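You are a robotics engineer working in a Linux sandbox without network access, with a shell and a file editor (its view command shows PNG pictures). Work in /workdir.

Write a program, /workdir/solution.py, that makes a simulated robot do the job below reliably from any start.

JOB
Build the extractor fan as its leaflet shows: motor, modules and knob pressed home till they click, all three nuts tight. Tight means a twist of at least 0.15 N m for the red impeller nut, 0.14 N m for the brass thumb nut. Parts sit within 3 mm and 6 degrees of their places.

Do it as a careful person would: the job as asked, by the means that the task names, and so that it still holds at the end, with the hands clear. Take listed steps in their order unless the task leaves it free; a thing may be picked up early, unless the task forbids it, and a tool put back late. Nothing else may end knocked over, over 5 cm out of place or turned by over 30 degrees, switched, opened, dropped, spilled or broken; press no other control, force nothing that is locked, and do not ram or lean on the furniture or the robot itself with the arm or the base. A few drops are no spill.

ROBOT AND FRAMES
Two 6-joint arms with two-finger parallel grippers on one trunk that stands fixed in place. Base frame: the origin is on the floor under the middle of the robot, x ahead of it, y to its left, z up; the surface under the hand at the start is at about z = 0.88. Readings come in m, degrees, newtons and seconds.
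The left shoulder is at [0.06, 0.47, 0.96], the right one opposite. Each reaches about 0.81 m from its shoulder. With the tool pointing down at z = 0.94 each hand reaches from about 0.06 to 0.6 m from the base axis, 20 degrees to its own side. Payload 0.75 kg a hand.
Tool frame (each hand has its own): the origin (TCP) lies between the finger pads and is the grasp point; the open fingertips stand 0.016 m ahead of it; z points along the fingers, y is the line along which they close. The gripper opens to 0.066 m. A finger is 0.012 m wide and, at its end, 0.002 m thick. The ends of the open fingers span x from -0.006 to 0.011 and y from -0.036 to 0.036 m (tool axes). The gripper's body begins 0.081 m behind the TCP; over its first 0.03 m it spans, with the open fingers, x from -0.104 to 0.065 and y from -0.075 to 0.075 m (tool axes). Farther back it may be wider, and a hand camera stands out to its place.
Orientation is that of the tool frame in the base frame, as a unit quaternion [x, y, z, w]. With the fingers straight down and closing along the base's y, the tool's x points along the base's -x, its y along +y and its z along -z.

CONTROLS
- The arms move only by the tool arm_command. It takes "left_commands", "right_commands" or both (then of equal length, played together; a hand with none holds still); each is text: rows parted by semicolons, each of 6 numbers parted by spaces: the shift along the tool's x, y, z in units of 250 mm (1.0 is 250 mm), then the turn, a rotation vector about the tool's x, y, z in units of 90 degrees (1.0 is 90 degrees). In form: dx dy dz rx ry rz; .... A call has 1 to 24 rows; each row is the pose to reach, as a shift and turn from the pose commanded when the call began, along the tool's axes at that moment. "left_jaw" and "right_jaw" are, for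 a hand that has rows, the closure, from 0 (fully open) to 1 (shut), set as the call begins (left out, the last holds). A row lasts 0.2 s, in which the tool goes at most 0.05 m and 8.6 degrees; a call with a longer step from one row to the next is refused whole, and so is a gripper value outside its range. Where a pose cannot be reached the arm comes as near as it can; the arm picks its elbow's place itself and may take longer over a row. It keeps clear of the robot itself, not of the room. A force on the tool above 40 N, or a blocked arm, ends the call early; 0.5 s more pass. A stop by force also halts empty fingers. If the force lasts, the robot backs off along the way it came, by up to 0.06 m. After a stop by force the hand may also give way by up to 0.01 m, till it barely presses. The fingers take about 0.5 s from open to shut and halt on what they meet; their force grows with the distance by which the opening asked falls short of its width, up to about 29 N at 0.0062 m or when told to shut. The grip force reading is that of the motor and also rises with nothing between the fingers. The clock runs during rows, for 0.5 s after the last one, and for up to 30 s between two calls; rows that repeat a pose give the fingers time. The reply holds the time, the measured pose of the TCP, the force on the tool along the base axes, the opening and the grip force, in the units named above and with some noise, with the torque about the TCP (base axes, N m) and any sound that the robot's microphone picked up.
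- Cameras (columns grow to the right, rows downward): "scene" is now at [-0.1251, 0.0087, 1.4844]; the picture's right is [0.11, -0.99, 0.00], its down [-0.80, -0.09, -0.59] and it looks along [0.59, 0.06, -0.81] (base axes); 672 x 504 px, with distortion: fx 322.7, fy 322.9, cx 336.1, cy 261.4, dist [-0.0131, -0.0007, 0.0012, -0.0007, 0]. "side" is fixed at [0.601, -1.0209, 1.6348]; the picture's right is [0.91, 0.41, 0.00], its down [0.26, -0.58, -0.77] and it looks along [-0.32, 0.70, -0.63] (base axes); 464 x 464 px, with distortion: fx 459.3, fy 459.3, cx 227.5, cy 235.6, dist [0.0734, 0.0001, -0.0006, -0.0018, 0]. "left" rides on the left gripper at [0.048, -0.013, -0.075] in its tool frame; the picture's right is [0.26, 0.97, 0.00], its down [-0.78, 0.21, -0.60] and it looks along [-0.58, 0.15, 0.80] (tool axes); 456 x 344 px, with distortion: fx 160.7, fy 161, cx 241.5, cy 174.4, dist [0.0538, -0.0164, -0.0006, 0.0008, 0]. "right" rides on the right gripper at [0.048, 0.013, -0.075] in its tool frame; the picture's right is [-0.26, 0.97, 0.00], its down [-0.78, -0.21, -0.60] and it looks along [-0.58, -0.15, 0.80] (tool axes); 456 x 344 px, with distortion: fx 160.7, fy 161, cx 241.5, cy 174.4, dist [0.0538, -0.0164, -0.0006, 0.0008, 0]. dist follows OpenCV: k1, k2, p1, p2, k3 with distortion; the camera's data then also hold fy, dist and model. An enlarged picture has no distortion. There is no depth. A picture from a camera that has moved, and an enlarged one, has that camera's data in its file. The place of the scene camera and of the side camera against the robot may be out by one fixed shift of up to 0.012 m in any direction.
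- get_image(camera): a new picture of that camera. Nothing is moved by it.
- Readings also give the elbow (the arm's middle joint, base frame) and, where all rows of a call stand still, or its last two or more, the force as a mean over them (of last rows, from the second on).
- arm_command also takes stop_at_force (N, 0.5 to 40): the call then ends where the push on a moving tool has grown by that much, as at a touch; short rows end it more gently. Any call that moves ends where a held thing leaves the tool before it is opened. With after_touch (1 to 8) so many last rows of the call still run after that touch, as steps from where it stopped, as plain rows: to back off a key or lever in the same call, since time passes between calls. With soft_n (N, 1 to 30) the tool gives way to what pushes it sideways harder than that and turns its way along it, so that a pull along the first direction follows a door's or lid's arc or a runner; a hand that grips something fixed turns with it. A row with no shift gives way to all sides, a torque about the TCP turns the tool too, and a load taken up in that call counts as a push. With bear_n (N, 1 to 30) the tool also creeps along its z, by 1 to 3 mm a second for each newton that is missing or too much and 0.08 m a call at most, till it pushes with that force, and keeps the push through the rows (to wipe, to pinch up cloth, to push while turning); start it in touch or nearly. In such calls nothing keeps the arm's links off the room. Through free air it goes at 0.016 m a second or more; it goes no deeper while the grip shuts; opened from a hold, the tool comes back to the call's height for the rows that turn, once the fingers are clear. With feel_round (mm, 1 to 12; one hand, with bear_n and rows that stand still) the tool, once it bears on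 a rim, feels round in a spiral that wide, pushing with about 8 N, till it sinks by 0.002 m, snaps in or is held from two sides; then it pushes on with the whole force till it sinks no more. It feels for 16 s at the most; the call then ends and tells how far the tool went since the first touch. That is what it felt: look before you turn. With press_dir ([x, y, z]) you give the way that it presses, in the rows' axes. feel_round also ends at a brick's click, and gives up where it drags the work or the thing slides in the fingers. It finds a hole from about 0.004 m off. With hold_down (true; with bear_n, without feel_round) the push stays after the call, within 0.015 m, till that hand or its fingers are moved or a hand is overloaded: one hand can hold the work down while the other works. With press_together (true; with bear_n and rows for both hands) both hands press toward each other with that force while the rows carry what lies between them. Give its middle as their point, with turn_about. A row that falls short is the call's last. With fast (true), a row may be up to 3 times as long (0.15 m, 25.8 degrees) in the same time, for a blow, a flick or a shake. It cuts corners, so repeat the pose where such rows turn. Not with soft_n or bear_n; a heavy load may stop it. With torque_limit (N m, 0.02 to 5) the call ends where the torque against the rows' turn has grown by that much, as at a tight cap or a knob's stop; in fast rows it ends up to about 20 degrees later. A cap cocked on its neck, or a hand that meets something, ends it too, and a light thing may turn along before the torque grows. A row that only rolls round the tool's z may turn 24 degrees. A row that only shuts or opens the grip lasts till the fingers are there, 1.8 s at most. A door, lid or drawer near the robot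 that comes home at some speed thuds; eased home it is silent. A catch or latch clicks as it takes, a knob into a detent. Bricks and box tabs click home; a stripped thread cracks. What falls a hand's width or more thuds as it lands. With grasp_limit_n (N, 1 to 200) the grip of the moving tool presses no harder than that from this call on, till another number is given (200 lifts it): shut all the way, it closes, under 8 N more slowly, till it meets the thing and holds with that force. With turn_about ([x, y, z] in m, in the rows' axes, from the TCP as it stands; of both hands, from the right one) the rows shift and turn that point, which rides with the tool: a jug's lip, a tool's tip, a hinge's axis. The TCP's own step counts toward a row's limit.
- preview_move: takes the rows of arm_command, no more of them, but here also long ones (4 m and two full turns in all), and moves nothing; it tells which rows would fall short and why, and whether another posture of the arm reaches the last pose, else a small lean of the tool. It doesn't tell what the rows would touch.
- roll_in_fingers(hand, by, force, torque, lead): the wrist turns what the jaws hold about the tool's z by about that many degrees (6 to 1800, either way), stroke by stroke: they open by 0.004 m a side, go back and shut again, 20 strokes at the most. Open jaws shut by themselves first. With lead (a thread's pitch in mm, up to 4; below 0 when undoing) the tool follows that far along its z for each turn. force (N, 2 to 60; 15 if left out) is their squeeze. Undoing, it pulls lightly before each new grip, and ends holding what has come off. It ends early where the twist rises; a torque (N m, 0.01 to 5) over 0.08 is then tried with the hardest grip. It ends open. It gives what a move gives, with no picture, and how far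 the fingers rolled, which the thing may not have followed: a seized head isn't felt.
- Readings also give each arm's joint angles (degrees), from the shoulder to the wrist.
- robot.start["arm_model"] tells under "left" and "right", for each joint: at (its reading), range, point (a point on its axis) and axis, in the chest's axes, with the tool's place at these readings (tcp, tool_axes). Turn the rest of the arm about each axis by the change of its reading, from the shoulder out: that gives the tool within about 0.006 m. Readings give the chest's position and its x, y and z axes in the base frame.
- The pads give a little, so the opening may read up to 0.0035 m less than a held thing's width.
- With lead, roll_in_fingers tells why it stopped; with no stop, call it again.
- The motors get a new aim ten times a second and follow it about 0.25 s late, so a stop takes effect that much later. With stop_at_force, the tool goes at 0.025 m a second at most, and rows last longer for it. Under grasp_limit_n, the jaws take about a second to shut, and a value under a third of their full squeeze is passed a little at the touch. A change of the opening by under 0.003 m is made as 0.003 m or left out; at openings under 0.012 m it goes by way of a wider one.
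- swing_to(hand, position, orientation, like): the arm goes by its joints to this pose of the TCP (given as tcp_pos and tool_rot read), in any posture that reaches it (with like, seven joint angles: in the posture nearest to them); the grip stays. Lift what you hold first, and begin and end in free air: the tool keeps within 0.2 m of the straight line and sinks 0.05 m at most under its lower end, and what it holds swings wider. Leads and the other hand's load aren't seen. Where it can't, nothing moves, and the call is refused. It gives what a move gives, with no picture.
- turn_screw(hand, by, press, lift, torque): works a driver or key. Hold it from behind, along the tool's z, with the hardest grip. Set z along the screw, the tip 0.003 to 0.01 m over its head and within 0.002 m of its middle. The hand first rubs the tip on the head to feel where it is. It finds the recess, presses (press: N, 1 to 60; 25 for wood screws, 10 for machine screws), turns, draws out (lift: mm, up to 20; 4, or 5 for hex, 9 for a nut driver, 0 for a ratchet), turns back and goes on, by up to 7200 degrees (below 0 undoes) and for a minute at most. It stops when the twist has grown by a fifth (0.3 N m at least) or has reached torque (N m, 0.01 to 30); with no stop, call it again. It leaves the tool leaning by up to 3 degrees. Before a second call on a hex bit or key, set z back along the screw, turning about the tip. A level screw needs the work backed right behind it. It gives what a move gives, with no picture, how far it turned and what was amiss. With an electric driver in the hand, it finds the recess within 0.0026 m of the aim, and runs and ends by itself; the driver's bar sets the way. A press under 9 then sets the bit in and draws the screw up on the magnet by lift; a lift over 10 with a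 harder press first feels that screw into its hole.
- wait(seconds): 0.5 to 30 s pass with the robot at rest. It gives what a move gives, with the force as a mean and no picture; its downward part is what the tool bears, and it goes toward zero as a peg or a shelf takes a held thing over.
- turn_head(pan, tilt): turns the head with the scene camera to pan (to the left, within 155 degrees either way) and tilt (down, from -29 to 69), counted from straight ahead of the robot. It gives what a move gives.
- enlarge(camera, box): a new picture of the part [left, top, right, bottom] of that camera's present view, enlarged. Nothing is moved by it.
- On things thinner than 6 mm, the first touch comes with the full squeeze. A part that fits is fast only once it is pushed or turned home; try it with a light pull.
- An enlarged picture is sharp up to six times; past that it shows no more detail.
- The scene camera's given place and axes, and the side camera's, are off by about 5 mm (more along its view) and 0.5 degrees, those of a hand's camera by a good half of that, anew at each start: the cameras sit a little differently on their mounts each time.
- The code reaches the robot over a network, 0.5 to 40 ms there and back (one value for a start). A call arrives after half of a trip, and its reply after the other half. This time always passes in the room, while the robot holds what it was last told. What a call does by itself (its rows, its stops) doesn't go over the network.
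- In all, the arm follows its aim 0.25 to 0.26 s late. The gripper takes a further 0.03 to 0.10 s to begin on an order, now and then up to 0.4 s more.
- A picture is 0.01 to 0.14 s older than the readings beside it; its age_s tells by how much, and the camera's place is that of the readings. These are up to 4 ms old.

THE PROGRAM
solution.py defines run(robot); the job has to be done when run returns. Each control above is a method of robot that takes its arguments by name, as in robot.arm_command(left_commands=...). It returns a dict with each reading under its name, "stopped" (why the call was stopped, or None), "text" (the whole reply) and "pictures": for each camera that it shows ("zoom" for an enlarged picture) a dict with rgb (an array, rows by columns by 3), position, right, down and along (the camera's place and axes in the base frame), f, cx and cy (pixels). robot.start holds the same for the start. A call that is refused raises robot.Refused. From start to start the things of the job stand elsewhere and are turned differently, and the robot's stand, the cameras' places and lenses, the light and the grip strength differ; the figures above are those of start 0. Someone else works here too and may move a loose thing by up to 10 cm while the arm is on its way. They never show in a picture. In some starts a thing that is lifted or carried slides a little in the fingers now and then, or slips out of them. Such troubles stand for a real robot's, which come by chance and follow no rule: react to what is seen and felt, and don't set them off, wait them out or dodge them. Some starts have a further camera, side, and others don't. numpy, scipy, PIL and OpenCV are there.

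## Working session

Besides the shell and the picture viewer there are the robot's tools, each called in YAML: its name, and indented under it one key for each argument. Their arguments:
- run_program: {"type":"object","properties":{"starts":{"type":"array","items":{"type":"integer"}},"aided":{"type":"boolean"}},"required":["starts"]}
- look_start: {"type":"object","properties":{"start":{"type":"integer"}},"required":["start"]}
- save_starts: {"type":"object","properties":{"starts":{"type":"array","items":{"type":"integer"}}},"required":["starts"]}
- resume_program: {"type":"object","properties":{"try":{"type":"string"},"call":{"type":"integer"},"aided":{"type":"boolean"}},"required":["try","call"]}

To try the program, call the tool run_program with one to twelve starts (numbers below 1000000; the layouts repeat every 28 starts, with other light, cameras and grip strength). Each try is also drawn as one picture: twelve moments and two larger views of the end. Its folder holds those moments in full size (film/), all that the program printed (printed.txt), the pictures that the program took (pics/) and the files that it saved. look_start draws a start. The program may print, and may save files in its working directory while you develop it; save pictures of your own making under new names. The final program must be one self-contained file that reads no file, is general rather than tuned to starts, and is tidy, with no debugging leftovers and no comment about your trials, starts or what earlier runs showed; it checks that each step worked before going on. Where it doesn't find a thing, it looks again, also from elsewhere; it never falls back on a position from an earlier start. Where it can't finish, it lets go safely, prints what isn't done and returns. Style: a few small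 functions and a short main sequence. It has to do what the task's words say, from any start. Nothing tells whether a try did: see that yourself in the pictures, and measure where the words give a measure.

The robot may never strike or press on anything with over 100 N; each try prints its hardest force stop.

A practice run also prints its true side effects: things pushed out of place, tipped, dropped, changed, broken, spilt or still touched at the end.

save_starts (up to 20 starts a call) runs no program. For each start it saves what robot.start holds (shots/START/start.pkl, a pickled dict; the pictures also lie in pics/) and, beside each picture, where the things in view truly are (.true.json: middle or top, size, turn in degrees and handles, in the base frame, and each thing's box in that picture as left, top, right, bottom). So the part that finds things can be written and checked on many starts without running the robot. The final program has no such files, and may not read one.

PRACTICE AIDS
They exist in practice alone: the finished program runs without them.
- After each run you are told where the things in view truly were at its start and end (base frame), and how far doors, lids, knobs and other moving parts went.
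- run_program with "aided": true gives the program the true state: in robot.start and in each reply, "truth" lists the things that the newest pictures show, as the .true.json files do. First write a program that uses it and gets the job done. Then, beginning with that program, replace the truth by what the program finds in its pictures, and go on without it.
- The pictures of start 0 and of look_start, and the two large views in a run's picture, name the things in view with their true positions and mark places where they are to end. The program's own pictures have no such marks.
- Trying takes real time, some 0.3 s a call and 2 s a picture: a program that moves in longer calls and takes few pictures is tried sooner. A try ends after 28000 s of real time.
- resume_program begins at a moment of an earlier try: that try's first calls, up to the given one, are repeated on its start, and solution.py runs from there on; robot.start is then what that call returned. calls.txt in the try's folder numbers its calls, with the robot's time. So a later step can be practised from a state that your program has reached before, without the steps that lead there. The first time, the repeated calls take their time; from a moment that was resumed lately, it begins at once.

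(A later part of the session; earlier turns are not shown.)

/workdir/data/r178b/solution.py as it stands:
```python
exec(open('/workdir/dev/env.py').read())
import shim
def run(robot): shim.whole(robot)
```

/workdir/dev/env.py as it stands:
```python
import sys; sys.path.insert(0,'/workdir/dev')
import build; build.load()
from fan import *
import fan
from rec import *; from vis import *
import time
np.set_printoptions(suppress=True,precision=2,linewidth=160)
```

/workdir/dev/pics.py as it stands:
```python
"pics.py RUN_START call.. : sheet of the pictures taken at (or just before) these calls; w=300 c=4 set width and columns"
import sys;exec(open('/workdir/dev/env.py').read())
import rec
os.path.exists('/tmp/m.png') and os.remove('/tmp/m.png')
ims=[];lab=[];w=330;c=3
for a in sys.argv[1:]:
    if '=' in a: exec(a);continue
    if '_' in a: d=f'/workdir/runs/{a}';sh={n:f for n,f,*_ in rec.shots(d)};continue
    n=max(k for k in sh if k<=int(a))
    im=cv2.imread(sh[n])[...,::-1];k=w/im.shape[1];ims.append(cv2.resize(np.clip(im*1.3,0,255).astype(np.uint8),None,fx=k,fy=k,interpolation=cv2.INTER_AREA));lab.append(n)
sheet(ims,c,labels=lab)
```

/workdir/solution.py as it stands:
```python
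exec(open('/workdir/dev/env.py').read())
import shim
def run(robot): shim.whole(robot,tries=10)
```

```bash
cd /workdir && cp data/solution_070.py solution.py; awk '/DONE brass nut/{f=1} f' runs/071_start305/log.txt | grep -v "^   housing\|rec " | cut -c1-150 | head -24; ls runs/071_start305/ck*; echo; awk '/DONE cover/{f=1} f' runs/071_start306/log.txt | grep "plan\|TROUBLE\|>\|slide\|DONE" | cut -c1-150 | uniq | head -40; grep "TROUBLE" runs/071_start309/log.txt; grep "stopped:" runs/071_start306/log.txt | cut -c1-140
```

```text
#757 991 build_on DONE brass nut real 1590 cpu 151
#762 999 look_from_above right at [ 543 -284  887] q [ 31.  25.  76. -19.  73. -45.]
#763 999 inspect brass nut [ 545 -283  888] up [-0.02 -0.    1.  ] v0.0 err [3 8 3] t0 m0 [0.65 0.53]
#763 999 plan brass nut: right lean 24 h 8 q [  25.   22.   95.  -16.   41. -145.] stop [269.5  85.  888.5]
#763 999 plan_slide brass nut: right lean -12 [ 40.1 -14.7   0. ] mm [ 0.  0. -0.] deg
   settle [0.7 2.4 2.7] in 1
   settle [1.  0.1 0.2] in 3
#771 1012 take_hold gap 36.5
#776 1018 slide [-2.  -1.3  0. ] mm [0.  0.  0.4] deg
#776 1018 plan brass nut: right lean -24 h 8 q [ 25.  23.  93. -15.  42.  34.] stop [ 417.3 -292.7  888.5]
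#776 1018 plan brass nut: right lean -24 h 8 q [ 25.  23.  93. -15.  42.  34.] stop [ 417.3 -292.7  888.5]
#778 1022 look_at r brass nut 0.75 c0.75 n=142 at [ 545.7 -284.2  888.8] up [-0.01  0.    1.  ]
   settle [-1.7  0.2 -2.5] in 1
#780 1024 look_at r brass nut 0.74 c0.72 n=142 at [ 546.1 -284.3  889. ] up [-0.01  0.    1.  ]
   settle [0.6 0.4 0.8] in 3
#784 1030 take_hold gap 20.8
#787 1032 look_in_hand 0.85 n=100 gap 20.8 [-1.  -0.  -0.6] mm [0.  0.2 0. ] deg
#788   > ['heard: thud', 'stopped in row 5 (right hand): the held thing left the tool; the commanded pose is now the measured one']
#788 1034 TROUBLE travel the right arm was stopped on its way 0.85
PRINT the right arm was stopped on its way; trying again
#796 1039 locate True brass nut [ 542 -288  886] up [ 0. -0.  1.] v0.0 err [2 6 0] t0
#797 1044 look_from_above right at [ 542 -288  886] q [ 31.  25.  76. -19.  73. -45.]
#798 1044 inspect brass nut [ 543 -287  888] up [-0.02  0.    1.  ] v0.0 err [3 8 2] t0 m0 [0.63 0.53]
#798 1044 plan brass nut: right lean -24 h 8 q [ 27.  24.  91. -22.  48.  54.] stop [ 417.3 -292.7  888.5]
runs/071_start305/ck_0053.pkl
runs/071_start305/ck_0106.pkl
runs/071_start305/ck_0161.pkl
runs/071_start305/ck_0200.pkl
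runs/071_start305/ck_0359.pkl
runs/071_start305/ck_0410.pkl
runs/071_start305/ck_0491.pkl
runs/071_start305/ck_0543.pkl
runs/071_start305/ck_0579.pkl
runs/071_start305/ck_0757.pkl

#645 856 build_on DONE cover real 1309 cpu 133
#652 865 plan_slide brass nut: right lean -34 [ 14.3 165.6   0. ] mm [ 0.  0. 60.] deg
#664 886 slide [-3.2 -6.1  0. ] mm [ 0.   0.  -2.8] deg
#664 886 plan brass nut: left lean 34 h 8 q [-69.  54.  40.  25.  61. 134.] stop [409.9 181.6 888.5]
#676   > ['stopped in row 3 (left hand): the force on the tool passed its limit at 40 N (the readings are from after the ']
#676 908 TROUBLE travel the left arm was stopped on its way 0.71
#693 928 plan brass nut: left lean 34 h 8 q [-69.  54.  39.  25.  61. 133.] stop [409.9 181.6 888.5]
#705   > ['stopped in row 3 (left hand): the force on the tool passed its limit at 40 N (the readings are from after the ']
#705 950 TROUBLE travel the left arm was stopped on its way 0.71
#722 970 plan brass nut: left lean 34 h 8 q [-69.  56.  36.  25.  63. 134.] stop [409.9 181.6 888.5]
#731   > ['stopped in row 2 (left hand): the force on the tool passed its limit at 40 N (the readings are from after the ']
#738   > ['stopped in row 3 (left hand): the force on the tool passed its limit at 40 N (the readings are from after the ']
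#738 996 TROUBLE travel the left arm was stopped on its way 0.74
#739   > ['stopped in row 4 (left hand): the force on the tool passed its limit at 40 N (the readings are from after the ']
#739 998 TROUBLE travel the left arm was stopped on its way 0.74
#740   > ['stopped in row 3 (left hand): the force on the tool passed its limit at 40 N (the readings are from after the ']
#740 999 TROUBLE travel the left arm was stopped on its way 0.74
#757 1025 plan brass nut: left lean 0 h 8 q [-43.  22.  89.  -0.  68.   2.] stop False
#888   > ['stopped in row 14 (left hand): the torque grew by the amount asked; the commanded pose is now the measured one']
#916 1246 build_on DONE brass nut real 1933 cpu 161
#922 1253 plan_slide brass nut: right lean -34 [-94.  -37.2   0. ] mm [  0.   0. -40.] deg
#936 1276 slide [1.8 3.1 0. ] mm [0.  0.  0.5] deg
#936 1276 plan brass nut: right lean 0 h 8 q [ 22.   5. 114.  -1.  60.  23.] stop False
#1069   > ['stopped in row 10 (right hand): the torque grew by the amount asked; the commanded pose is now the measured on']
#1094 1496 build_on DONE brass nut real 2406 cpu 171
#1099 1503 plan knob: right lean -34 h 9 q [  25.   14.  108.   40.   58. -103.] stop False
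#1117   > ['heard: snap']
#1120 1532 build_on DONE knob real 2462 cpu 174
```

```bash
cd /workdir && awk '/^#798/{f=1} f' runs/071_start305/log.txt | grep -v "^   housing\|rec " | cut -c1-150 | head -30; python dev/pics.py 071_start305 763 798 $(grep "inspect brass" runs/071_start305/log.txt | tail -1 | cut -d' ' -f1 | tr -d '#') w=400 c=3; cat dev/calls.py
```

```text
#798 1044 inspect brass nut [ 543 -287  888] up [-0.02  0.    1.  ] v0.0 err [3 8 2] t0 m0 [0.63 0.53]
#798 1044 plan brass nut: right lean -24 h 8 q [ 27.  24.  91. -22.  48.  54.] stop [ 417.3 -292.7  888.5]
#798 1044 plan brass nut: right lean -24 h 8 q [ 27.  24.  91. -22.  48.  54.] stop [ 417.3 -292.7  888.5]
#800 1051 look_at r brass nut 0.51 c0.76 n=115 at [ 557.6 -286.8  890. ] up [-0.04 -0.02  1.  ]
   settle [-1.  -1.  -3.7] in 1
#802 1053 TROUBLE look_at the brass nut is not where it was 0.16
PRINT the brass nut is not where it was; trying again
#807 1059 has_moved brass nut
#812 1059 locate True brass nut [ 597 -285  886] up [0.01 0.02 1.  ] v0.0 err [1 6 0] t0
#813 1064 look_from_above right at [ 596 -285  886] q [ 31.  16.  92. -31.  49. -32.]
#814 1064 inspect brass nut [ 599 -284  888] up [-0.02 -0.    1.  ] v0.0 err [3 8 2] t0 m0 [0.64 0.52]
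#814 1064 TROUBLE mount there is no way to bring the brass nut home 0.29
PRINT there is no way to bring the brass nut home; trying again
#821 1075 look_from_above right at [ 598 -284  888] q [ 31.  16.  92. -31.  50. -32.]
#822 1075 inspect brass nut [ 598 -284  888] up [-0.02 -0.    1.  ] v0.0 err [3 8 2] t0 m0 [0.64 0.57]
#822 1075 TROUBLE mount there is no way to bring the brass nut home 0.30
PRINT there is no way to bring the brass nut home; trying again
#829 1087 look_from_above right at [ 598 -284  888] q [ 31.  16.  92. -30.  50. -33.]
#830 1087 inspect brass nut [ 599 -284  889] up [-0.02  0.    1.  ] v0.0 err [4 8 3] t0 m0 [0.67 0.49]
#830 1087 TROUBLE mount there is no way to bring the brass nut home 0.37
PRINT there is no way to bring the brass nut home; trying again
#837 1098 look_from_above right at [ 599 -284  889] q [ 31.  16.  91. -30.  50.  57.]
#838 1098 inspect brass nut [ 597 -285  888] up [-0.01  0.    1.  ] v0.0 err [2 7 2] t0 m0 [0.68 0.57]
#838 1098 TROUBLE mount there is no way to bring the brass nut home 0.26
PRINT there is no way to bring the brass nut home; trying again
#845 1109 look_from_above right at [ 597 -285  888] q [ 31.  15.  92. -30.  50. -32.]
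#846 1109 inspect brass nut [ 599 -284  889] up [-0.02 -0.    1.  ] v0.0 err [3 8 3] t0 m0 [0.65 0.47]
#846 1109 TROUBLE mount there is no way to bring the brass nut home 0.30
PRINT there is no way to bring the brass nut home; trying again
#853 1120 look_from_above right at [ 598 -284  889] q [ 31.  16.  92. -30.  50.  57.]
import sys;exec(open('/workdir/dev/env.py').read())
run=sys.argv[1];d,log=load(glob.glob(f'/workdir/runs/{run}*')[0]);a,b=int(sys.argv[2]),int(sys.argv[3])
for n,name,kw,r,t in log:
    if a<=n<=b and 'clock' in r:
        side=kw.get('hand') or ('left' if 'left_commands' in kw else 'right')
        rows=kw.get(side+'_commands','').split(';')
        q=np.array(r[side+'_joint angles'])[[0,1,3,4,5,6]]
        extra=[l for l in r['text'].splitlines() if not l.startswith(('left_','right_','chest','head','clock','left joints','right joints','stops so far'))]
        print(n,'%.1f'%r['clock'],name[:4],side[0],len(rows),{k:v for k,v in kw.items() if 'commands' not in k and k not in('press_dir','hand')} or '',np.round(np.array(r[side+'_tcp_pos'])*1e3,1),q.round(1),'F',np.round(r[side+'_wrist_force']),'M',np.array(r[side+'_moment']),'g%.1f'%(r[side+'_finger_gap']*1e3),str(extra or '')[:300])
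```

View /tmp/m.png

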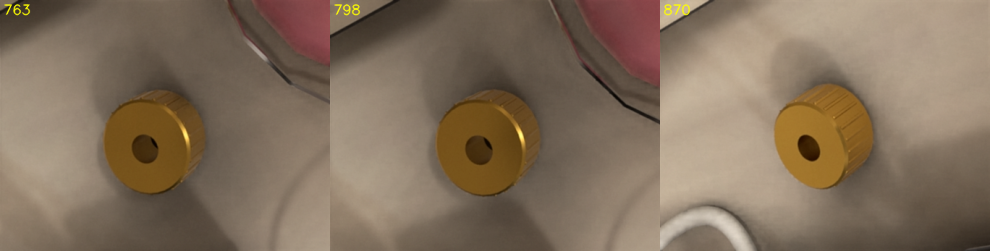

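```bash
cd /workdir; ls; cmp solution.py data/solution_070.py && echo same; wc -l solution.py src/*.py; ls runs | tail -20
```

```text
data
dev
mont.py
pics
runs
shots
solution.py
src
start0
same
  2337 solution.py
    84 src/a_geom.py
   154 src/b_shape.py
   260 src/c_parts.py
   220 src/d_view.py
    68 src/e_kin.py
   164 src/f_arm.py
   112 src/g_rig.py
   160 src/h_room.py
   248 src/i_plan.py
   325 src/j_find.py
   259 src/k_hands.py
   130 src/l_nuts.py
   153 src/m_job.py
  4674 total
069_start207
069_start208
069_start209
069_start210
069_start211
070_start301
070_start302
070_start303
070_start304
070_start305
070_start306
070_start307
070_start308
070_start309
070_start310
070_start311
070_start312
071_start305
071_start306
071_start309
```

```bash
cd /workdir; cat src/f_arm.py src/h_room.py
```

```text
# ---------------------------------------------------------------- the arms

class Arm:
    """One arm. Its poses are true ones: the motors' readings with the joints' offsets added."""

    SOFTNESS = np.array([0.28, 0.38, 0.25, 0.7, 0.65, 2.0])  # degrees for each N m

    def __init__(self, rig, side):
        self.rig, self.side = rig, side
        self.chain = Chain(rig.reply["arm_model"][side], np.array(rig.reply["chest position"]))
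        self.given_mount = inv(self.read) @ View(rig.reply["pictures"][side]).given
        self.mount = self.given_mount
        self.offsets, self.calibrated = np.zeros(6), False
        self.trim = np.zeros(6)
        self.aim, self.trust = self.read, 1
        self.held, self.grip, self.taken_from = None, None, None

    def reading(self, name):
        return np.array(self.rig.reply[f"{self.side}_{name}"])

    @property
    def read(self):
        return pose(Rotation.from_quat(self.reading("tool_rot")).as_matrix(), self.reading("tcp_pos"))

    @property
    def q(self):
        return self.chain.joints(self.read) + self.offsets

    @property
    def T(self):
        return self.chain.tool(self.q)

    @property
    def load(self):
        """The pose of the held part in the tool's frame."""
        return inv(self.grip.T)

    @property
    def gap(self):
        return float(self.reading("finger_gap"))

    def track_aim(self, known):
        """The commanded pose is not reported, but shows in the motors' torque."""
        points, axes, _ = self.chain.frames(self.q)
        torque = np.r_[(axes[:3] * np.cross(points[4] - points[:3], self.reading("wrist_force"))).sum(1),
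                       axes[3:] @ self.reading("moment")]
        self.trust = min(self.trust + 1, 8) if known else 1
        self.aim = between(self.aim, self.chain.tool(self.q - self.offsets - self.SOFTNESS * torque), 1 / self.trust)

    def command(self, aims, gap=None, **options):
        """Sends one call whose rows are these commanded poses; tells whether it ran to its end."""
        steps = [inv(self.aim) @ T for T in aims]
        rows = [" ".join(f"{v:.5f}" for v in [*(D[:3, 3] / 0.25), *(rotvec(D) / 90)]) for D in steps]
        options[f"{self.side}_commands"] = ";".join(rows)
        if gap is not None:
            options[f"{self.side}_jaw"] = float(np.clip(1 - gap / WIDEST, 0, 1))
        reply = self.rig.call("arm_command", **options)
        ended = not reply["stopped"] and "out of reach" not in reply["text"]
        self.aim = aims[-1]
        self.track_aim(ended and not options.keys() & {"bear_n", "soft_n"})
        return ended

    def stay(self, rows, gap=None, **options):
        return self.command([self.aim] * rows, gap, **options)

    def slack(self):
        """Degrees by which the aim of a joint must lead it, either way, to overcome its friction."""
        load = norm(self.chain.frames(self.q)[0][4, :2] - self.chain.shoulder[:2])
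        return np.array([[-0.07, -0.3 - 2.2 * load, -0.3, -0.06, -0.2, -0.05], [0.07, 0.35 + load, 0.25, 0.06, 0.2, 0.05]])

    def follow(self, path, pace=1.0, rest=1, learn=0.0, **options):
        """Goes through a list of joint angles; with learn, that share of the error is made up for from then on."""
        if path[-1][4] < 6:
            raise Trouble(f"the {self.side} wrist can't bend that way")
        at, slack, path = self.q, self.slack(), np.array(path, float)
        path[:, 5] = np.unwrap([at[5], *path[:, 5]], period=360)[1:].clip(-171, 171)
        aims = [self.chain.joints(self.aim) + self.offsets]
        lead = np.clip(aims[0] - at - self.trim, *slack * 0.6)
        for q in path:
            moving = abs(q - at) > 0.08
            lead = np.where(moving, np.where(q > at, slack[1], slack[0]), lead)
            at = np.where(moving, q, at)
            aims.append(q + lead + self.trim)
        rows = [self.chain.tool(q - self.offsets) for q in self.paced(aims, pace)]
        rows += rows[-1:] * rest
        for chunk in np.array_split(rows, (len(rows) - 1) // 24 + 1):
            if not self.command(chunk, **options):
                return False
        self.trim = self.trim + learn * np.clip(path[-1] - self.q, -1, 1)
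        return True

    def paced(self, aims, pace):
        """Evenly spaced rows along a path of joint aims."""
        fine = np.vstack([np.linspace(a, b, int(abs(b - a).max() / 2) + 2)[1:] for a, b in zip(aims, aims[1:])])
        fine = np.vstack([aims[0], fine])
        poses = [self.chain.tool(q) for q in fine]
        steps = [max(norm(B[:3, 3] - A[:3, 3]) / 0.038, norm(rotvec(inv(A) @ B)) / 7.2) for A, B in zip(poses, poses[1:])]
        clock = np.r_[0, np.cumsum(steps)] / pace
        times = np.linspace(0, clock[-1], int(clock[-1]) + 2)[1:]
        return list(np.column_stack([np.interp(times, clock, column) for column in fine.T]))

    def straight(self, T):
        """Joint angles along the straight way to a pose."""
        start = self.T
        n = int(max(norm(T[:3, 3] - start[:3, 3]) / (6 * MM), norm(rotvec(inv(start) @ T)) / 4)) + 1
        return [self.chain.joints(between(start, T, (k + 1) / n)) for k in range(n)]

    def line(self, T, pace=0.35, **options):
        return self.follow(self.straight(T), pace, **options)

    def bear(self, force):
        """Leans straight down with about that force; the shoulder is left ready to follow what gives way."""
        points, axes, T = self.chain.frames(self.q)
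        lead = self.SOFTNESS * (axes * np.cross(T[:3, 3] - points, -force * Z)).sum(1)
        lead[1] += self.slack()[1, 1]
        goal = self.chain.tool(self.q + lead - self.offsets)
        self.command([between(self.aim, goal, share) for share in (*np.linspace(0, 1, 3 + int(force / 8))[1:], 1)])

    def glide(self, point, by):
        """Takes the load off and moves a point sideways, while friction holds the shoulder and so the height."""
        weights = np.array([0.1, 0.1, 1, 1 / MM, 1 / MM, 1 / MM])
        jacobian = self.chain.jacobian(self.q, point) * [1, 0, 1, 1, 1, 1] * weights[:, None]
        step = np.linalg.solve(jacobian.T @ jacobian + 0.05 * np.eye(6), jacobian.T @ (np.r_[0, 0, 0, by] * weights))
        step += self.slack()[1] * np.clip(step / 0.3, -1, 1)
        start = self.q - self.offsets + [0, 0.15, 0, 0, 0, 0]
        aims = [self.chain.tool(start + step * share) for share in (0, 0, 0.25, 0.5, 0.75, 1)]
        self.command([between(self.aim, aims[0], 0.5), *aims])

    def miss(self, T, point, height=0.5):
        """Millimetres by which a point of the tool's frame is off its place in a pose; the turn counts a little."""
        off = (apply(self.T, point) - apply(T, point)) / MM
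        return norm([*off[:2], height * off[2], 0.5 * norm(rotvec(inv(self.T) @ T))])

    def settle(self, T, back, within, point=FINGERTIP * MM * Z, height=0.5, tries=4):
        """Comes to a pose, and anew from a step back, till it is met well enough. Tells whether the way was free."""
        for k in range(tries):
            if k:
                self.line(shift(back) @ T, rest=0)
            self.line(T, 0.15, learn=0.5)
            miss = self.miss(T, point, height)
            if miss < within or (k and miss > 10):
                break
        return miss < 10

    def view(self, points=None):
        """A picture of the hand's camera; with points, an enlarged one that takes them in."""
        picture = self.rig.picture(self.side, self.blank(), points)
        view = View(picture, screens=[(finger_shape(self.gap), np.eye(4))])
        view.q, view.tint = self.chain.joints(view.given @ inv(self.given_mount)), self.blank().tint
        return self.placed(view)

    def placed(self, view):
        view.tool = self.chain.tool(view.q + self.offsets)
        view.camera = view.tool @ self.mount
        view.screens = [(view.screens[0][0], view.tool)]
        return view

    def blank(self):
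        """The camera where it is now, for telling where things would show."""
        view = self.rig.lenses[self.side]
        view.camera = self.T @ self.mount
        return view


# ---------------------------------------------------------------- free space

COUNTER, BOARD = 0.880, 0.889
BOARD_SHAPE = Shape(6).box(110, 380, -9, 0)
# What stands round the board: x from, x to, y from, y to (from the board's middle) and height.
TOPS = ((-0.14, 0.6, -0.9, 0.385, COUNTER), (-0.11, 0.11, -0.38, 0.38, BOARD))
FLAT_CLUTTER = ((0.130, 0.182, -0.140, 0.060, 0.897), (0.130, 0.188, -0.234, -0.186, 0.892),
                (0.122, 0.175, -0.425, -0.286, 0.922))
MUG = ((0.131, 0.193, 0.143, 0.167, 0.976), (0.139, 0.185, 0.132, 0.178, 0.976), (0.150, 0.174, 0.124, 0.186, 0.976))
STERILISER = ((0.202, 0.6, -0.17, 0.066, 0.922), (0.238, 0.6, -0.17, 0.066, 0.945), (0.285, 0.6, -0.195, 0, 0.91))
CLEANER = ((0.178, 0.6, -0.46, -0.241, 0.932), (0.185, 0.6, -0.46, -0.33, 0.95), (0.22, 0.6, -0.46, -0.239, 1.0))
DISPENSER = ((0.235, 0.6, 0.13, 0.40, 1.11), (0.183, 0.24, 0.28, 0.326, 1.06))
TALL_CLUTTER = (*MUG, *STERILISER, *CLEANER, *DISPENSER, (0.06, 0.6, -0.9, -0.48, 1.15), (0.34, 0.6, -0.9, 0.9, 1.40))
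LEAFLET = ((-0.1, 0.12, -0.6, 0, 0.885), *((x, 0.06, -0.6, 0, 1.063 + 1.73 * x) for x in np.arange(-0.1, 0.05, 0.006)))
BARE, TIGHT, CLOSE, ROOMY, WIDE, HIGH = range(6)


class Terrain:
    """The height of everything on the counter but for some parts, with several margins."""

    CELL = 2 * MM
    CORNER, SIZE = np.array([-0.1, -0.9]), np.array([500, 900])
    MARGINS = {CLOSE: (1, 1), ROOMY: (3, 2.5), WIDE: (6, 10), HIGH: (10, 22)}  # cells sideways, millimetres upward

    def __init__(self, rig, *left_out):
        self.mishaps = rig.mishaps
        heights = self.with_boxes(np.full(self.SIZE, COUNTER - 0.02, np.float32), rig.board, *TOPS)
        for part in (rig.housing, *rig.parts):
            if part.T is not None and part not in (*left_out, *(arm.held for arm in rig.arms)):
                points = apply(part.T, part.skin)
                np.maximum.at(heights, tuple(self.cells(points).T), points[:, 2].astype(np.float32))
        crowded = self.with_boxes(self.with_boxes(heights, rig.leaflet, *LEAFLET), rig.board, *TALL_CLUTTER)
        self.maps = [np.maximum(cv2.erode(each, np.ones((3, 3))), each - 6 * MM) for each in (heights, crowded)]
        heights = self.with_boxes(crowded, rig.board, *FLAT_CLUTTER)
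        for n, up in self.MARGINS.values():
            self.maps.append(cv2.dilate(heights, cv2.getStructuringElement(cv2.MORPH_ELLIPSE, (2 * n + 1,) * 2)) + up * MM)

    def with_boxes(self, heights, frame, *boxes):
        for x0, x1, y0, y1, top in boxes:
            outline = self.cells(apply(frame, np.array([[x0, y0, 0], [x1, y0, 0], [x1, y1, 0], [x0, y1, 0]])))
            heights = np.maximum(heights, cv2.fillConvexPoly(np.zeros_like(heights), outline[:, ::-1].copy(), top))
        return heights

    def cells(self, points):
        return np.clip(np.rint((points[..., :2] - self.CORNER) / self.CELL), 0, self.SIZE - 1).astype(np.int32)

    def lack(self, poses, points, margin):
        """For each pose, how much higher it would have to be to keep the points clear."""
        lacks = []
        for chunk in np.array_split(poses.astype(np.float32), len(poses) // 500 + 1):
            placed = points.astype(np.float32) @ chunk[:, :3, :3].transpose(0, 2, 1) + chunk[:, None, :3, 3]
            cells = self.cells(placed)
            lacks.append((self.maps[margin][cells[..., 0], cells[..., 1]] - placed[..., 2]).max(1, initial=-1))
        return np.concatenate(lacks)

    def unsunk(self, part):
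        """The pose of a part, raised if it seems to reach below all that is under it."""
        ground = self.maps[BARE][tuple(self.cells(part.corners).T)].min()
        return shift(max(ground - part.corners[:, 2].min(), 0) * Z) @ part.T

    def in_sight(self, points, eyes):
        """For each eye, which of the points nothing hides from it."""
        ways, clear = unit(eyes[:, None] - points), True
        for distance in np.arange(0.004, 0.15, 0.004):
            cells = self.cells(points + distance * ways)
            clear &= self.maps[CLOSE][cells[..., 0], cells[..., 1]] < points[:, 2] + distance * ways[..., 2]
        return clear

    def admits(self, poses, gap, margin):
        """Which poses of the tool are free; the hand's body gets a wider margin than the fingers."""
        tips, body = gripper_points(round(gap, 3))
        free = np.ones(len(poses), bool)
        wider = margin + (margin != TIGHT)
        for points, level in ((body[::23], wider), (tips[::11], margin), (body, wider), (tips, margin)):
            if free.any():
                free[free] = self.lack(poses[free], points, level) < 0
        return free


def travel(arm, goal, **options):
    """Goes to a pose, high enough to pass over what lies between. A load is kept low till it has to rise."""
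    chain, start, end = arm.chain, arm.q, arm.chain.joints(goal)
    poses = np.array([chain.tool(q) for q in np.linspace(start, end, int(abs(end - start).max() / 2.5) + 3)])
    poses[:, :3, 3] = np.linspace(poses[0, :3, 3], goal[:3, 3], len(poses))
    points = np.vstack(gripper_points(round(max(arm.gap, options.get("gap", 0)), 2)))
    if arm.held:
        points = np.vstack([points, apply(arm.load, arm.held.coarse)])
    lack = Terrain(arm.rig).lack(poses, points, HIGH)
    hurdles = (poses[:, :3, 3] + np.outer(lack, Z))[lack > 0]

    def raised(T, share=1.0):
        away = np.maximum(norm(hurdles[:, :2] - T[:2, 3], axis=1) - 0.04, 0) * bool(arm.held)
        height = max(hurdles[:, 2] - 0.7 * away, default=0)
        return chain.joints(chain.reaching(shift(Z * max(height - T[2, 3], 0) * share) @ T))

    shares = np.linspace(0, 1, 5)
    path = [raised(poses[0], s) for s in shares] + [raised(T) for T in poses] + [raised(goal, s) for s in shares[::-1]]
    arm.trim = arm.trim / 2
    if not arm.follow(path, learn=0.3, **options):
        raise Trouble(f"the {arm.side} arm was stopped on its way")


def folded(arm):
    return np.array([-40 if arm.side == "left" else 40, -42, 103, 0, 112, 0])


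def park(rig, but=None):
    """Folds the arms back, out of each other's way and out of the head's view."""
    for arm in rig.arms:
        if arm is not but and abs(arm.q - folded(arm)).max() > 8:
            travel(arm, arm.chain.tool(folded(arm)))


def tool_turn(yaw, lean=0, towards=0):
    """The fingers point down, turned by yaw, and then lean out in the direction towards."""
    return rot(-lean * toward(towards + 90)) @ rot(Z * yaw) @ DOWN


def vantages(arm, target, distances):
    """Poses from which the hand's camera sees a point, just ahead of the fingers."""
    out = heading(target - arm.chain.shoulder)
    turns = [tool_turn(out + yaw, lean, out + aside) for yaw in range(-150, 151, 30)
             for lean, aside in ((0, 0), (15, 0), (20, -60), (20, 60), (30, 0), (35, -30), (35, 30), (45, 0), (15, 180))]
    poses = np.array([pose(turn, target - turn[:, 2] * d) for turn in turns for d in distances])
    return poses[arm.chain.margin(poses) > 4]


def calibrate(arm):
    """Learns the camera's place from the fingers, and the joints' offsets and its tint from a few views of the housing."""
    rig, views, sightings = arm.rig, [], 0
    poses = vantages(arm, apply(rig.housing.T, 0.02 * Z), (0.12, 0.16, 0.2))
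    poses = poses[poses[:, 2, 3] > BOARD + 0.125]
    park(rig, arm)
    for k in range(4):
        joints = arm.chain.joints(poses)
        noise = np.repeat([[0.15], [0.6 * MM]], 3, 0)
        spreads = [rig.effects(T[:3, 3], arm, q) @ rig.doubt / noise for T, q in zip(poses, joints)]
        worth = [np.linalg.slogdet(s @ s.T + np.eye(6))[1] for s in spreads] - abs(joints - arm.q).max(1) / 80
        travel(arm, poses[np.argmax(worth)], gap=WIDEST)
        if k == 0:
            find_mount(arm)
            views.append(arm.view())
        views.append(arm.view(rig.housing.corners))
        sightings += rig.sight_housing(views[-1:], arm) is not None
    if sightings < 3:
        raise Trouble(f"the {arm.side} camera does not show the housing")
    arm.blank().tint = board_tint(rig, map(arm.placed, views))
    arm.calibrated = True


def find_mount(arm):
    fingers = finger_shape(arm.gap)
    view = arm.view(apply(arm.T, fingers.edges[fingers.edges[:, 2] > -0.025, :3]))
    view.screens = []
    fit = register([view], fingers, view.tool, leeway(0.3, 2.5), view.eye, keep=5)
    if fit.score < 0.35:
        raise Trouble(f"the {arm.side} camera does not show the fingers")
    arm.mount = inv(fit.T) @ view.camera
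```

```bash
cd /workdir; cat src/i_plan.py src/m_job.py
```

```text
# ---------------------------------------------------------------- choosing grips, stopovers and the housing's place

STANDOFF = 0.035
BACK = shift(-STANDOFF * Z)


def posture_costs(arm, tools, rise=0.015):
    """What speaks against these poses of the tool, as far as the arm goes."""
    cost = np.full(tools.shape[:-2], np.inf)
    level = (tools[..., 2, 2] < -0.5) & (abs(tools[..., 2, 1]) < 0.45)
    level &= norm(tools[..., :3, 3] - arm.chain.shoulder, axis=-1) < 0.76
    tools = tools[level]
    q = arm.chain.joints(tools)
    margin = np.minimum(q - Chain.LOW, Chain.HIGH - q).min(1)
    for T in (shift(rise * Z) @ tools, tools @ BACK):
        margin[margin > 0] = np.minimum(margin[margin > 0], arm.chain.margin(T[margin > 0]))
    cost[level] = (np.where(margin > 0, 1 + 3 * np.exp(-abs(margin) / 8), np.inf) + 3 * (1 + tools[:, 2, 2])
                   + 8 * tools[:, 2, 1] ** 2 + 0.2 * (q[:, 5] / 180) ** 2 + (np.maximum(62 - q[:, 2], 0) / 12) ** 2)
    return cost


def room_costs(terrain, tools, grip):
    """What speaks against these poses of the tool, as far as the things round it go."""
    cost = np.full(len(tools), np.inf)
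    k = np.flatnonzero(terrain.admits(tools, grip.ajar, TIGHT))
    k = k[terrain.admits(tools[k] @ BACK, grip.ajar, TIGHT)]
    cost[k] = 5
    for gap, margin, price in ((grip.ajar, CLOSE, 1.7), (grip.opening, CLOSE, 1), (grip.opening, ROOMY, 0)):
        k = k[terrain.admits(tools[k], gap, margin)]
        cost[k] = price
    return cost + 4 * repeats(tools, terrain.mishaps, 0.012)


def grip_costs(arm, part, grip, placements, terrain, rise=0.015):
    """For each placement of the part, what speaks against the best pose of the tool with this grip, and that pose."""
    tools = placements[:, None] @ part.spins @ grip.T
    cost = posture_costs(arm, tools, rise) + (grip.lean / 90) ** 2
    if len(placements) > 1:
        cost[cost.argsort(1).argsort(1) >= 3] = np.inf
    reached = np.isfinite(cost)
    if reached.any():
        cost[reached] += room_costs(terrain, tools[reached], grip)
    best = cost.argmin(1)
    return cost[range(len(best)), best], tools[range(len(best)), best]


def home_costs(rig, part, holds, housings):
    """For each hold and each pose of the housing, what speaks against putting the part home."""
    terrain = Terrain(rig, part)
    costs = np.full((len(holds), len(housings)), np.inf)
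    for k, (arm, grip) in enumerate(holds):
        if abs(grip.lean) <= (0 if part.fixing == "thread" else 34):
            tools = part.home @ part.spins @ grip.T
            foot_hidden = grip.lean > 12 and grip.point[2] > 20 * MM and part.fixing == "click"
            room = room_costs(terrain, rig.housing.T @ tools, grip) + (grip.lean / 20) ** 2 + 8 * foot_hidden
            tools, room = tools[np.isfinite(room)], room[np.isfinite(room)]
            posture = posture_costs(arm, housings[:, None] @ tools, part.depth + 8 * MM)
            costs[k] = (1 + (4 if part.fixing == "thread" else 2) * (posture - 1) + room).min(1, initial=np.inf)
    return costs


def may_roll_off(rig, part, T):
    """Whether a round part in that pose lies on its side, a short roll from the board's edge."""
    way = np.cross(Z, T[:3, 2]) * 0.65 * part.coarse[:, 0].max()
    track = apply(T, part.coarse.mean(0)) + np.outer([0, -1, 1], way)
    on_board = (abs(apply(inv(rig.board), track)[:, :2]) < [0.11, 0.38]).all(1)
    return part.round and abs(T[2, 2]) < 0.2 and on_board[0] and not on_board.all()


def stopovers(rig, part, terrain, effort=1):
    """Free places on the board, with the part as it lies now or nearer to upright."""
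    headings = range(0, 360, 30)
    turns = [rot(Z * a) for a in headings[:1 if part.round else None]]
    if part.T[2, 2] < -0.7:
        turns += [turn @ DOWN for turn in turns]
    if part.T[2, 2] < 0.5:
        side = toward(90 * round(heading(part.unspun(part.T)[2]) / 90))
        turns += [rot(Z * a) @ rot(swing(side, Z)) for a in headings]
    spots = apply(rig.board, np.array([[x, y, 0] for x in np.arange(-4, 5) * 0.021 for y in np.arange(-17, 18) * 0.021]))
    places = np.array([shift(spot) @ T for T in (part.resting(turn, 0 * Z) for turn in turns) for spot in spots])
    places = places[terrain.lack(places, part.coarse, WIDE) < (Terrain.MARGINS[WIDE][1] + 1) * MM]
    random = np.random.default_rng(0)
    places = np.vstack([random.permutation(places[places[:, 2, 2].round() == up])[:count * effort]
                        for up, count in ((1, 300), (0, 60), (-1, 30))])
    return places[[not may_roll_off(rig, part, T) for T in places]]


def brink_costs(rig, part, places):
    """What speaks against these places, as a part that is dropped there may go over the counter's edge."""
    inside = (inv(rig.board) @ places @ shift(part.middle))[:, 0, 3] + 0.11
    return 30 * np.maximum(min(part.radius + 0.035, 0.11) - inside, 0)


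def holds_now(rig, part, terrain):
    """Each arm with each grip, what speaks against taking the part so, and the pose of the tool."""
    holds = [(arm, grip) for arm in rig.arms for grip in part.grips]
    T = part.unspun(terrain.unsunk(part))
    here = [grip_costs(arm, part, grip, T[None], terrain) for arm, grip in holds]
    return holds, np.array([cost[0] for cost, _ in here]), [tools[0] for _, tools in here]


def plan(rig, part, effort=1):
    """The first move of the cheapest way to bring a part home, if any: arm, grip, the tool's pose, and a stopover or None."""
    terrain = Terrain(rig, part)
    holds, first, tools = holds_now(rig, part, terrain)
    last = home_costs(rig, part, holds, rig.housing.T[None])[:, 0]
    if not np.isfinite(first.min() + last.min()):
        return None
    onward = last
    if (first + last).min() > first.min() + last.min() + 4:
        places = stopovers(rig, part, terrain, effort)
        table = np.full((len(holds), len(places)), np.inf)
        for k, (arm, grip) in enumerate(holds):
            lean, upness = abs(grip.lean), part.T[2, 2]
            turning = 30 < lean < (60 if upness < 0.5 else 36) or (120 < lean < 150 and upness < -0.7)
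            if first[k] < first.min() + 2.5 or last[k] < last.min() + 3 or turning:
                table[k] = grip_costs(arm, part, grip, places, terrain)[0]
        detour = 2 + 2 * norm(places[:, :2, 3] - part.T[:2, 3], axis=1) + brink_costs(rig, part, places)
        for _ in range(3):
            via = table + (table + onward[:, None]).min(0) + detour
            onward = np.minimum(last, via.min(1, initial=np.inf))
    k = (first + onward).argmin()
    if not np.isfinite(first[k] + onward[k]):
        return plan(rig, part, 5) if effort == 1 else None
    return *holds[k], tools[k], places[via[k].argmin()] if onward[k] < last[k] else None


def plan_move(rig, part, point, least):
    """Arm, part, grip, the tool's pose and a free place for moving a part at least so far from a point, or None."""
    terrain = Terrain(rig, part)
    holds, first, tools = holds_now(rig, part, terrain)
    places = stopovers(rig, part, terrain)
    apart = norm(places[:, :2, 3] - point[:2], axis=1)
    cheap = np.argsort(first)[:30]
    total = np.array([first[k] + grip_costs(holds[k][0], part, holds[k][1], places, terrain)[0] for k in cheap])
    hemmed_in = np.isinf(total[np.isfinite(first[cheap])]).sum(0) / max(np.isfinite(first[cheap]).sum(), 1)
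    total += np.where(apart > least, 5 * apart, np.inf) + 4 * (places[:, 2, 2] < 0.5) + 5 * hemmed_in
    total += brink_costs(rig, part, places)
    if not np.isfinite(total.min(initial=np.inf)):
        return None
    k, place = np.unravel_index(total.argmin(), total.shape)
    arm, grip = holds[cheap[k]]
    return arm, part, grip, tools[cheap[k]], places[place]


def plan_aside(rig, part):
    """A move that takes away the loose neighbour which keeps the fingers from a part, or None."""
    def best_grip(*left_out):
        return holds_now(rig, part, Terrain(rig, part, *left_out))[1].min()

    now = best_grip()
    for other in rig.parts:
        if now < 7 or other is part or other.mounted or other.T is None:
            continue
        if norm(other.centre - part.centre) < other.radius + 0.12 and best_grip(other) < now - 4:
            move = plan_move(rig, other, part.centre, other.radius + 0.08)
            if move:
                return move
    return None


def plan_drag(rig, part):
    """Arm, part, the tool's turn and the way for drawing a part toward the board if no grip fits round it, or None."""
    room = apply(inv(rig.board), part.centre)[0] - 0.115 - part.radius
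    if room < 0.015 or np.isfinite(holds_now(rig, part, Terrain(rig, part, rig.housing, *rig.mounted))[1]).any():
        return None
    terrain = Terrain(rig, part)
    ways = np.outer(np.arange(0.015, 0.054, 0.003), -rig.board[:3, 0])
    free = terrain.lack(np.array([shift(way) for way in ways]) @ terrain.unsunk(part), part.coarse, CLOSE) < 4 * MM
    way = ways[max(np.cumprod(free).sum() - 1, 0)]
    tools = np.array([tip_on(part.behind(way), tool_turn(a, lean, a)) for a in range(0, 360, 2) for lean in range(-58, 59, 2)])
    cost = np.array([posture_costs(arm, tools, 8 * MM) for arm in rig.arms]) + 3 * tools[:, 2, 2]
    for poses in (tools, tools @ BACK, *(shift(way * share - 4 * MM * Z) @ tools for share in (0.5, 1))):
        k = np.flatnonzero(np.isfinite(cost).any(0))
        cost[:, k] += np.where(terrain.admits(poses[k], 0, TIGHT), 0, np.inf)
        cost[:, k] -= sum(0.25 * terrain.admits(poses[k], 0, margin) for margin in (CLOSE, ROOMY))
    side, k = np.unravel_index(cost.argmin(), cost.shape)
    return (rig.arms[side], part, tools[k, :3, :3], way) if np.isfinite(cost[side, k]) else None


def slide_goals(rig):
    """Poses on the board to which the housing could slide, what speaks against each, and which parts are in its way."""
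    angles = (-120, -90, *range(-60, 61, 20), 90, 120)
    steps = np.array([(x * 0.015, y * 0.02, a) for x in range(-5, 4) for y in range(-9, 10) for a in angles])

    def after(steps):
        turns = Rotation.from_rotvec(np.outer(steps[:, 2], Z), degrees=True).as_matrix()
        poses = np.tile(rig.housing.T, (len(steps), 1, 1))
        poses[:, :3, :3] = turns @ poses[:, :3, :3]
        poses[:, :2, 3] += steps[:, :2]
        return poses

    corners = np.array([[x, y, 0, 1] for x in (-0.08, 0.08) for y in (-0.055, 0.055)])
    corners = corners @ (inv(rig.board) @ after(steps)).transpose(0, 2, 1)
    steps = steps[(abs(corners[..., :2]) < [0.11, 0.29]).all((1, 2))]
    cost = 2.5 + 10 * norm(steps[:, :2], axis=1) + abs(steps[:, 2]) / 40 + 4 * (abs(steps[:, 2]) > 60)
    ways = [inv(after(steps * share)).astype(np.float32) for share in np.linspace(0, 1, 9)]
    in_way = np.zeros((len(steps), len(rig.parts)), bool)
    for k, part in enumerate(rig.parts):
        if part.T is not None and not part.mounted:
            points = np.unique(np.round(apply(part.T, part.coarse)[:, :2] / 0.006), axis=0).astype(np.float32) * 0.006
            room = np.array([(abs(points @ B[:, :2, :2].transpose(0, 2, 1) + B[:, None, :2, 3]) - [0.09, 0.065]).max(2).min(1)
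                             for B in ways])
            in_way[:, k] = room.min(0) < np.minimum(room[0] - MM, 0.005)
            crowding = 60 * np.maximum(np.minimum(room[0], 0.045) - room[-1].clip(min=0), 0)
            cost += np.where(in_way[:, k], 7 + 100 * part.radius, crowding)
    return after(steps), cost, in_way


def taking_costs(rig, part, handover, *left_out):
    """Roughly, what speaks against getting a part into each hold, by way of a stopover or, at that price, the other hand."""
    holds, first, _ = holds_now(rig, part, Terrain(rig, part, *left_out))
    if part.mounted:
        return holds, np.zeros((len(holds), 1))
    for arm in rig.arms:
        own = np.array([hold[0] is arm for hold in holds])
        first[own] = np.minimum(first[own], first[own].min() + 4)
    return holds, np.minimum(first, first.min() + handover)[:, None]


def stroke_costs(arm, starts, ends):
    """What speaks against going from these poses of the tool to those without letting go."""
    unwinds = abs(arm.chain.joints(ends) - arm.chain.joints(starts)).max(-1) > 170
    return np.where(unwinds, np.inf, posture_costs(arm, starts) + posture_costs(arm, ends)) / 2


def plan_slide(rig, part):
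    """Arm, grip, goal and the parts in the way for sliding the housing, if that makes the part or its place easier to reach."""
    handover = 7 if part.mounted or plan(rig, part) else 60
    holds, first = taking_costs(rig, part, handover)
    staying = (first + home_costs(rig, part, holds, rig.housing.T[None])).min()
    if staying < 9:
        return None
    goals, cost, in_way = slide_goals(rig)
    apart = norm(goals[:, :2, 3] - part.centre[:2], axis=1) - norm(rig.housing.T[:2, 3] - part.centre[:2])
    first = np.where(apart > 0.05, taking_costs(rig, part, handover, rig.housing, *rig.mounted)[1], first)
    cost += (first + home_costs(rig, part, holds, goals)).min(0)
    goals, in_way, cost = (each[cost < staying - 1] for each in (goals, in_way, cost))
    grips = np.array([grip.T for grip in rig.housing.grips])
    room = room_costs(Terrain(rig), rig.housing.T @ grips, rig.housing.grips[0])
    total = np.array([cost[:, None] + room + stroke_costs(arm, rig.housing.T @ grips, goals[:, None] @ grips)
                      for arm in rig.arms])
    if not total.min(initial=np.inf) < staying:
        return None
    side, goal, grip = np.unravel_index(total.argmin(), total.shape)
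    return rig.arms[side], rig.housing.grips[grip], goals[goal], list(compress(rig.parts, in_way[goal]))


# ---------------------------------------------------------------- the job

MISHAPS = (Trouble, ValueError)  # a fit or a choice with nothing to go by ends in a ValueError


def get_ready(rig):
    """Finds the board and the housing, calibrates both arms and finds the parts."""
    for arm in rig.arms:
        if rig.board is None:
            arm.follow([folded(arm)])
    park(rig)
    find_board(rig)
    find_housing(rig)
    for arm in rig.arms:
        if not arm.calibrated:
            calibrate(arm)
    park(rig)
    find_board(rig)
    survey(rig)
    seek(rig, rig.parts)


def shift_part(arm, part, grip, tool, place):
    pick(arm, part, grip, tool)
    set_down(arm, place)


def secure(rig):
    """Takes what might roll off the board away from its edge."""
    survey(rig)
    for part in rig.parts:
        if part.T is not None and may_roll_off(rig, part, part.T):
            inspect(rig, part)
            move = plan_move(rig, part, part.centre, 0.04)
            if move:
                shift_part(*move)


def make_way(rig, part):
    """Moves a neighbour aside, drags the part and slides the housing, as far as the part or its place is hard to reach."""
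    aside = None if part.mounted else plan_aside(rig, part)
    if aside:
        shift_part(*aside)
    for _ in range(3):
        move = None if part.mounted else plan_drag(rig, part)
        if move is None:
            break
        drag(*move)
        survey(rig)
        track_down(rig, part)
    for _ in range(5):
        move = plan_slide(rig, part)
        if move is None:
            break
        arm, grip, goal, in_way = move
        aside = next(filter(None, (plan_move(rig, other, goal[:3, 3], 0.125 + other.radius) for other in in_way)), None)
        if aside:
            shift_part(*aside)
        else:
            slide(arm, grip, goal)


def fetch(rig, part):
    """Gets a part into a hand that can put it home, if need be by way of stopovers. Gives that arm."""
    for _ in range(5):
        move = plan(rig, part)
        if move is None:
            break
        arm, grip, tool, stopover = move
        pick(arm, part, grip, tool)
        if stopover is None:
            return arm
        set_down(arm, stopover)
    raise Trouble(f"there is no way to bring the {part.name} home")


def mount(rig, part):
    """Finds a part and brings it home, from wherever it is."""
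    track_down(rig, part)
    if part.mounted and not part.fixing:
        return
    make_way(rig, part)
    arm = approach(rig, part, part.grips[:1]) if part.mounted else fetch(rig, part)
    if part.fixing == "thread":
        if arm.held:
            start_thread(arm)
        return screw(arm, part)
    insert(arm)
    if not part.fixing:
        inspect(rig, part)
    if not (part.mounted or rig.clicks > rig.clicks_due):
        raise Trouble(f"the {part.name} does not go home")


def build_on(rig, part):
    """Adds a part to the fan, once all that came before it sits fast."""
    if not (part.fixing == "click" and rig.clicks > rig.clicks_due):
        survey(rig)
        if part.name != "red nut":
            reseat(rig)
        mount(rig, part)
    part.T, part.mounted, part.done = rig.housing.T @ part.home, True, True
    if part is rig.cover:
        rig.close_housing()


def let_go(arm):
    """Frees the hand: what it holds is left where it has clicked in, or else set down on the board."""
    rig, part = arm.rig, arm.held
    if part and arm.gap < arm.grip.width / 4:
        part.T, arm.held = None, None
    elif part and rig.clicks > rig.clicks_due:
        release(arm, arm.grip)
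        part.mounted = True
    elif part:
        part.T, terrain = arm.T @ arm.load, Terrain(rig)
        places = stopovers(rig, part, terrain)
        cost = grip_costs(arm, part, arm.grip, places, terrain)[0] + 5 * norm(places[:, :2, 3] - part.T[:2, 3], axis=1)
        set_down(arm, places[cost.argmin()] if np.isfinite(cost).any() else arm.taken_from)
    else:
        arm.stay(3, arm.gap + 7 * MM)


def persist(rig, step, *arguments, tries=10):
    """Does a step; after each mishap it frees the hands and starts that step anew."""
    for left in reversed(range(tries)):
        try:
            return step(rig, *arguments)
        except MISHAPS as trouble:
            print(f"{trouble}; trying again" if left else trouble)
            for arm in rig.arms:
                for k in range(4):
                    with suppress(*MISHAPS):
                        if arm.held or k == 0:
                            let_go(arm)
            if not left or any(arm.held for arm in rig.arms):
                raise


def run(robot):
    rig = Rig(robot)
    try:
        persist(rig, get_ready, tries=3)
        with suppress(*MISHAPS):
            persist(rig, secure, tries=3)
        for part in rig.parts:
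            persist(rig, build_on, part)
        persist(rig, reseat, tries=2)
        print("The fan is built.")
    except MISHAPS:
        print("Not done:", ", ".join(part.name for part in rig.parts if not part.done) or "a part has come loose")
    with suppress(*MISHAPS):
        persist(rig, park, tries=3)
```

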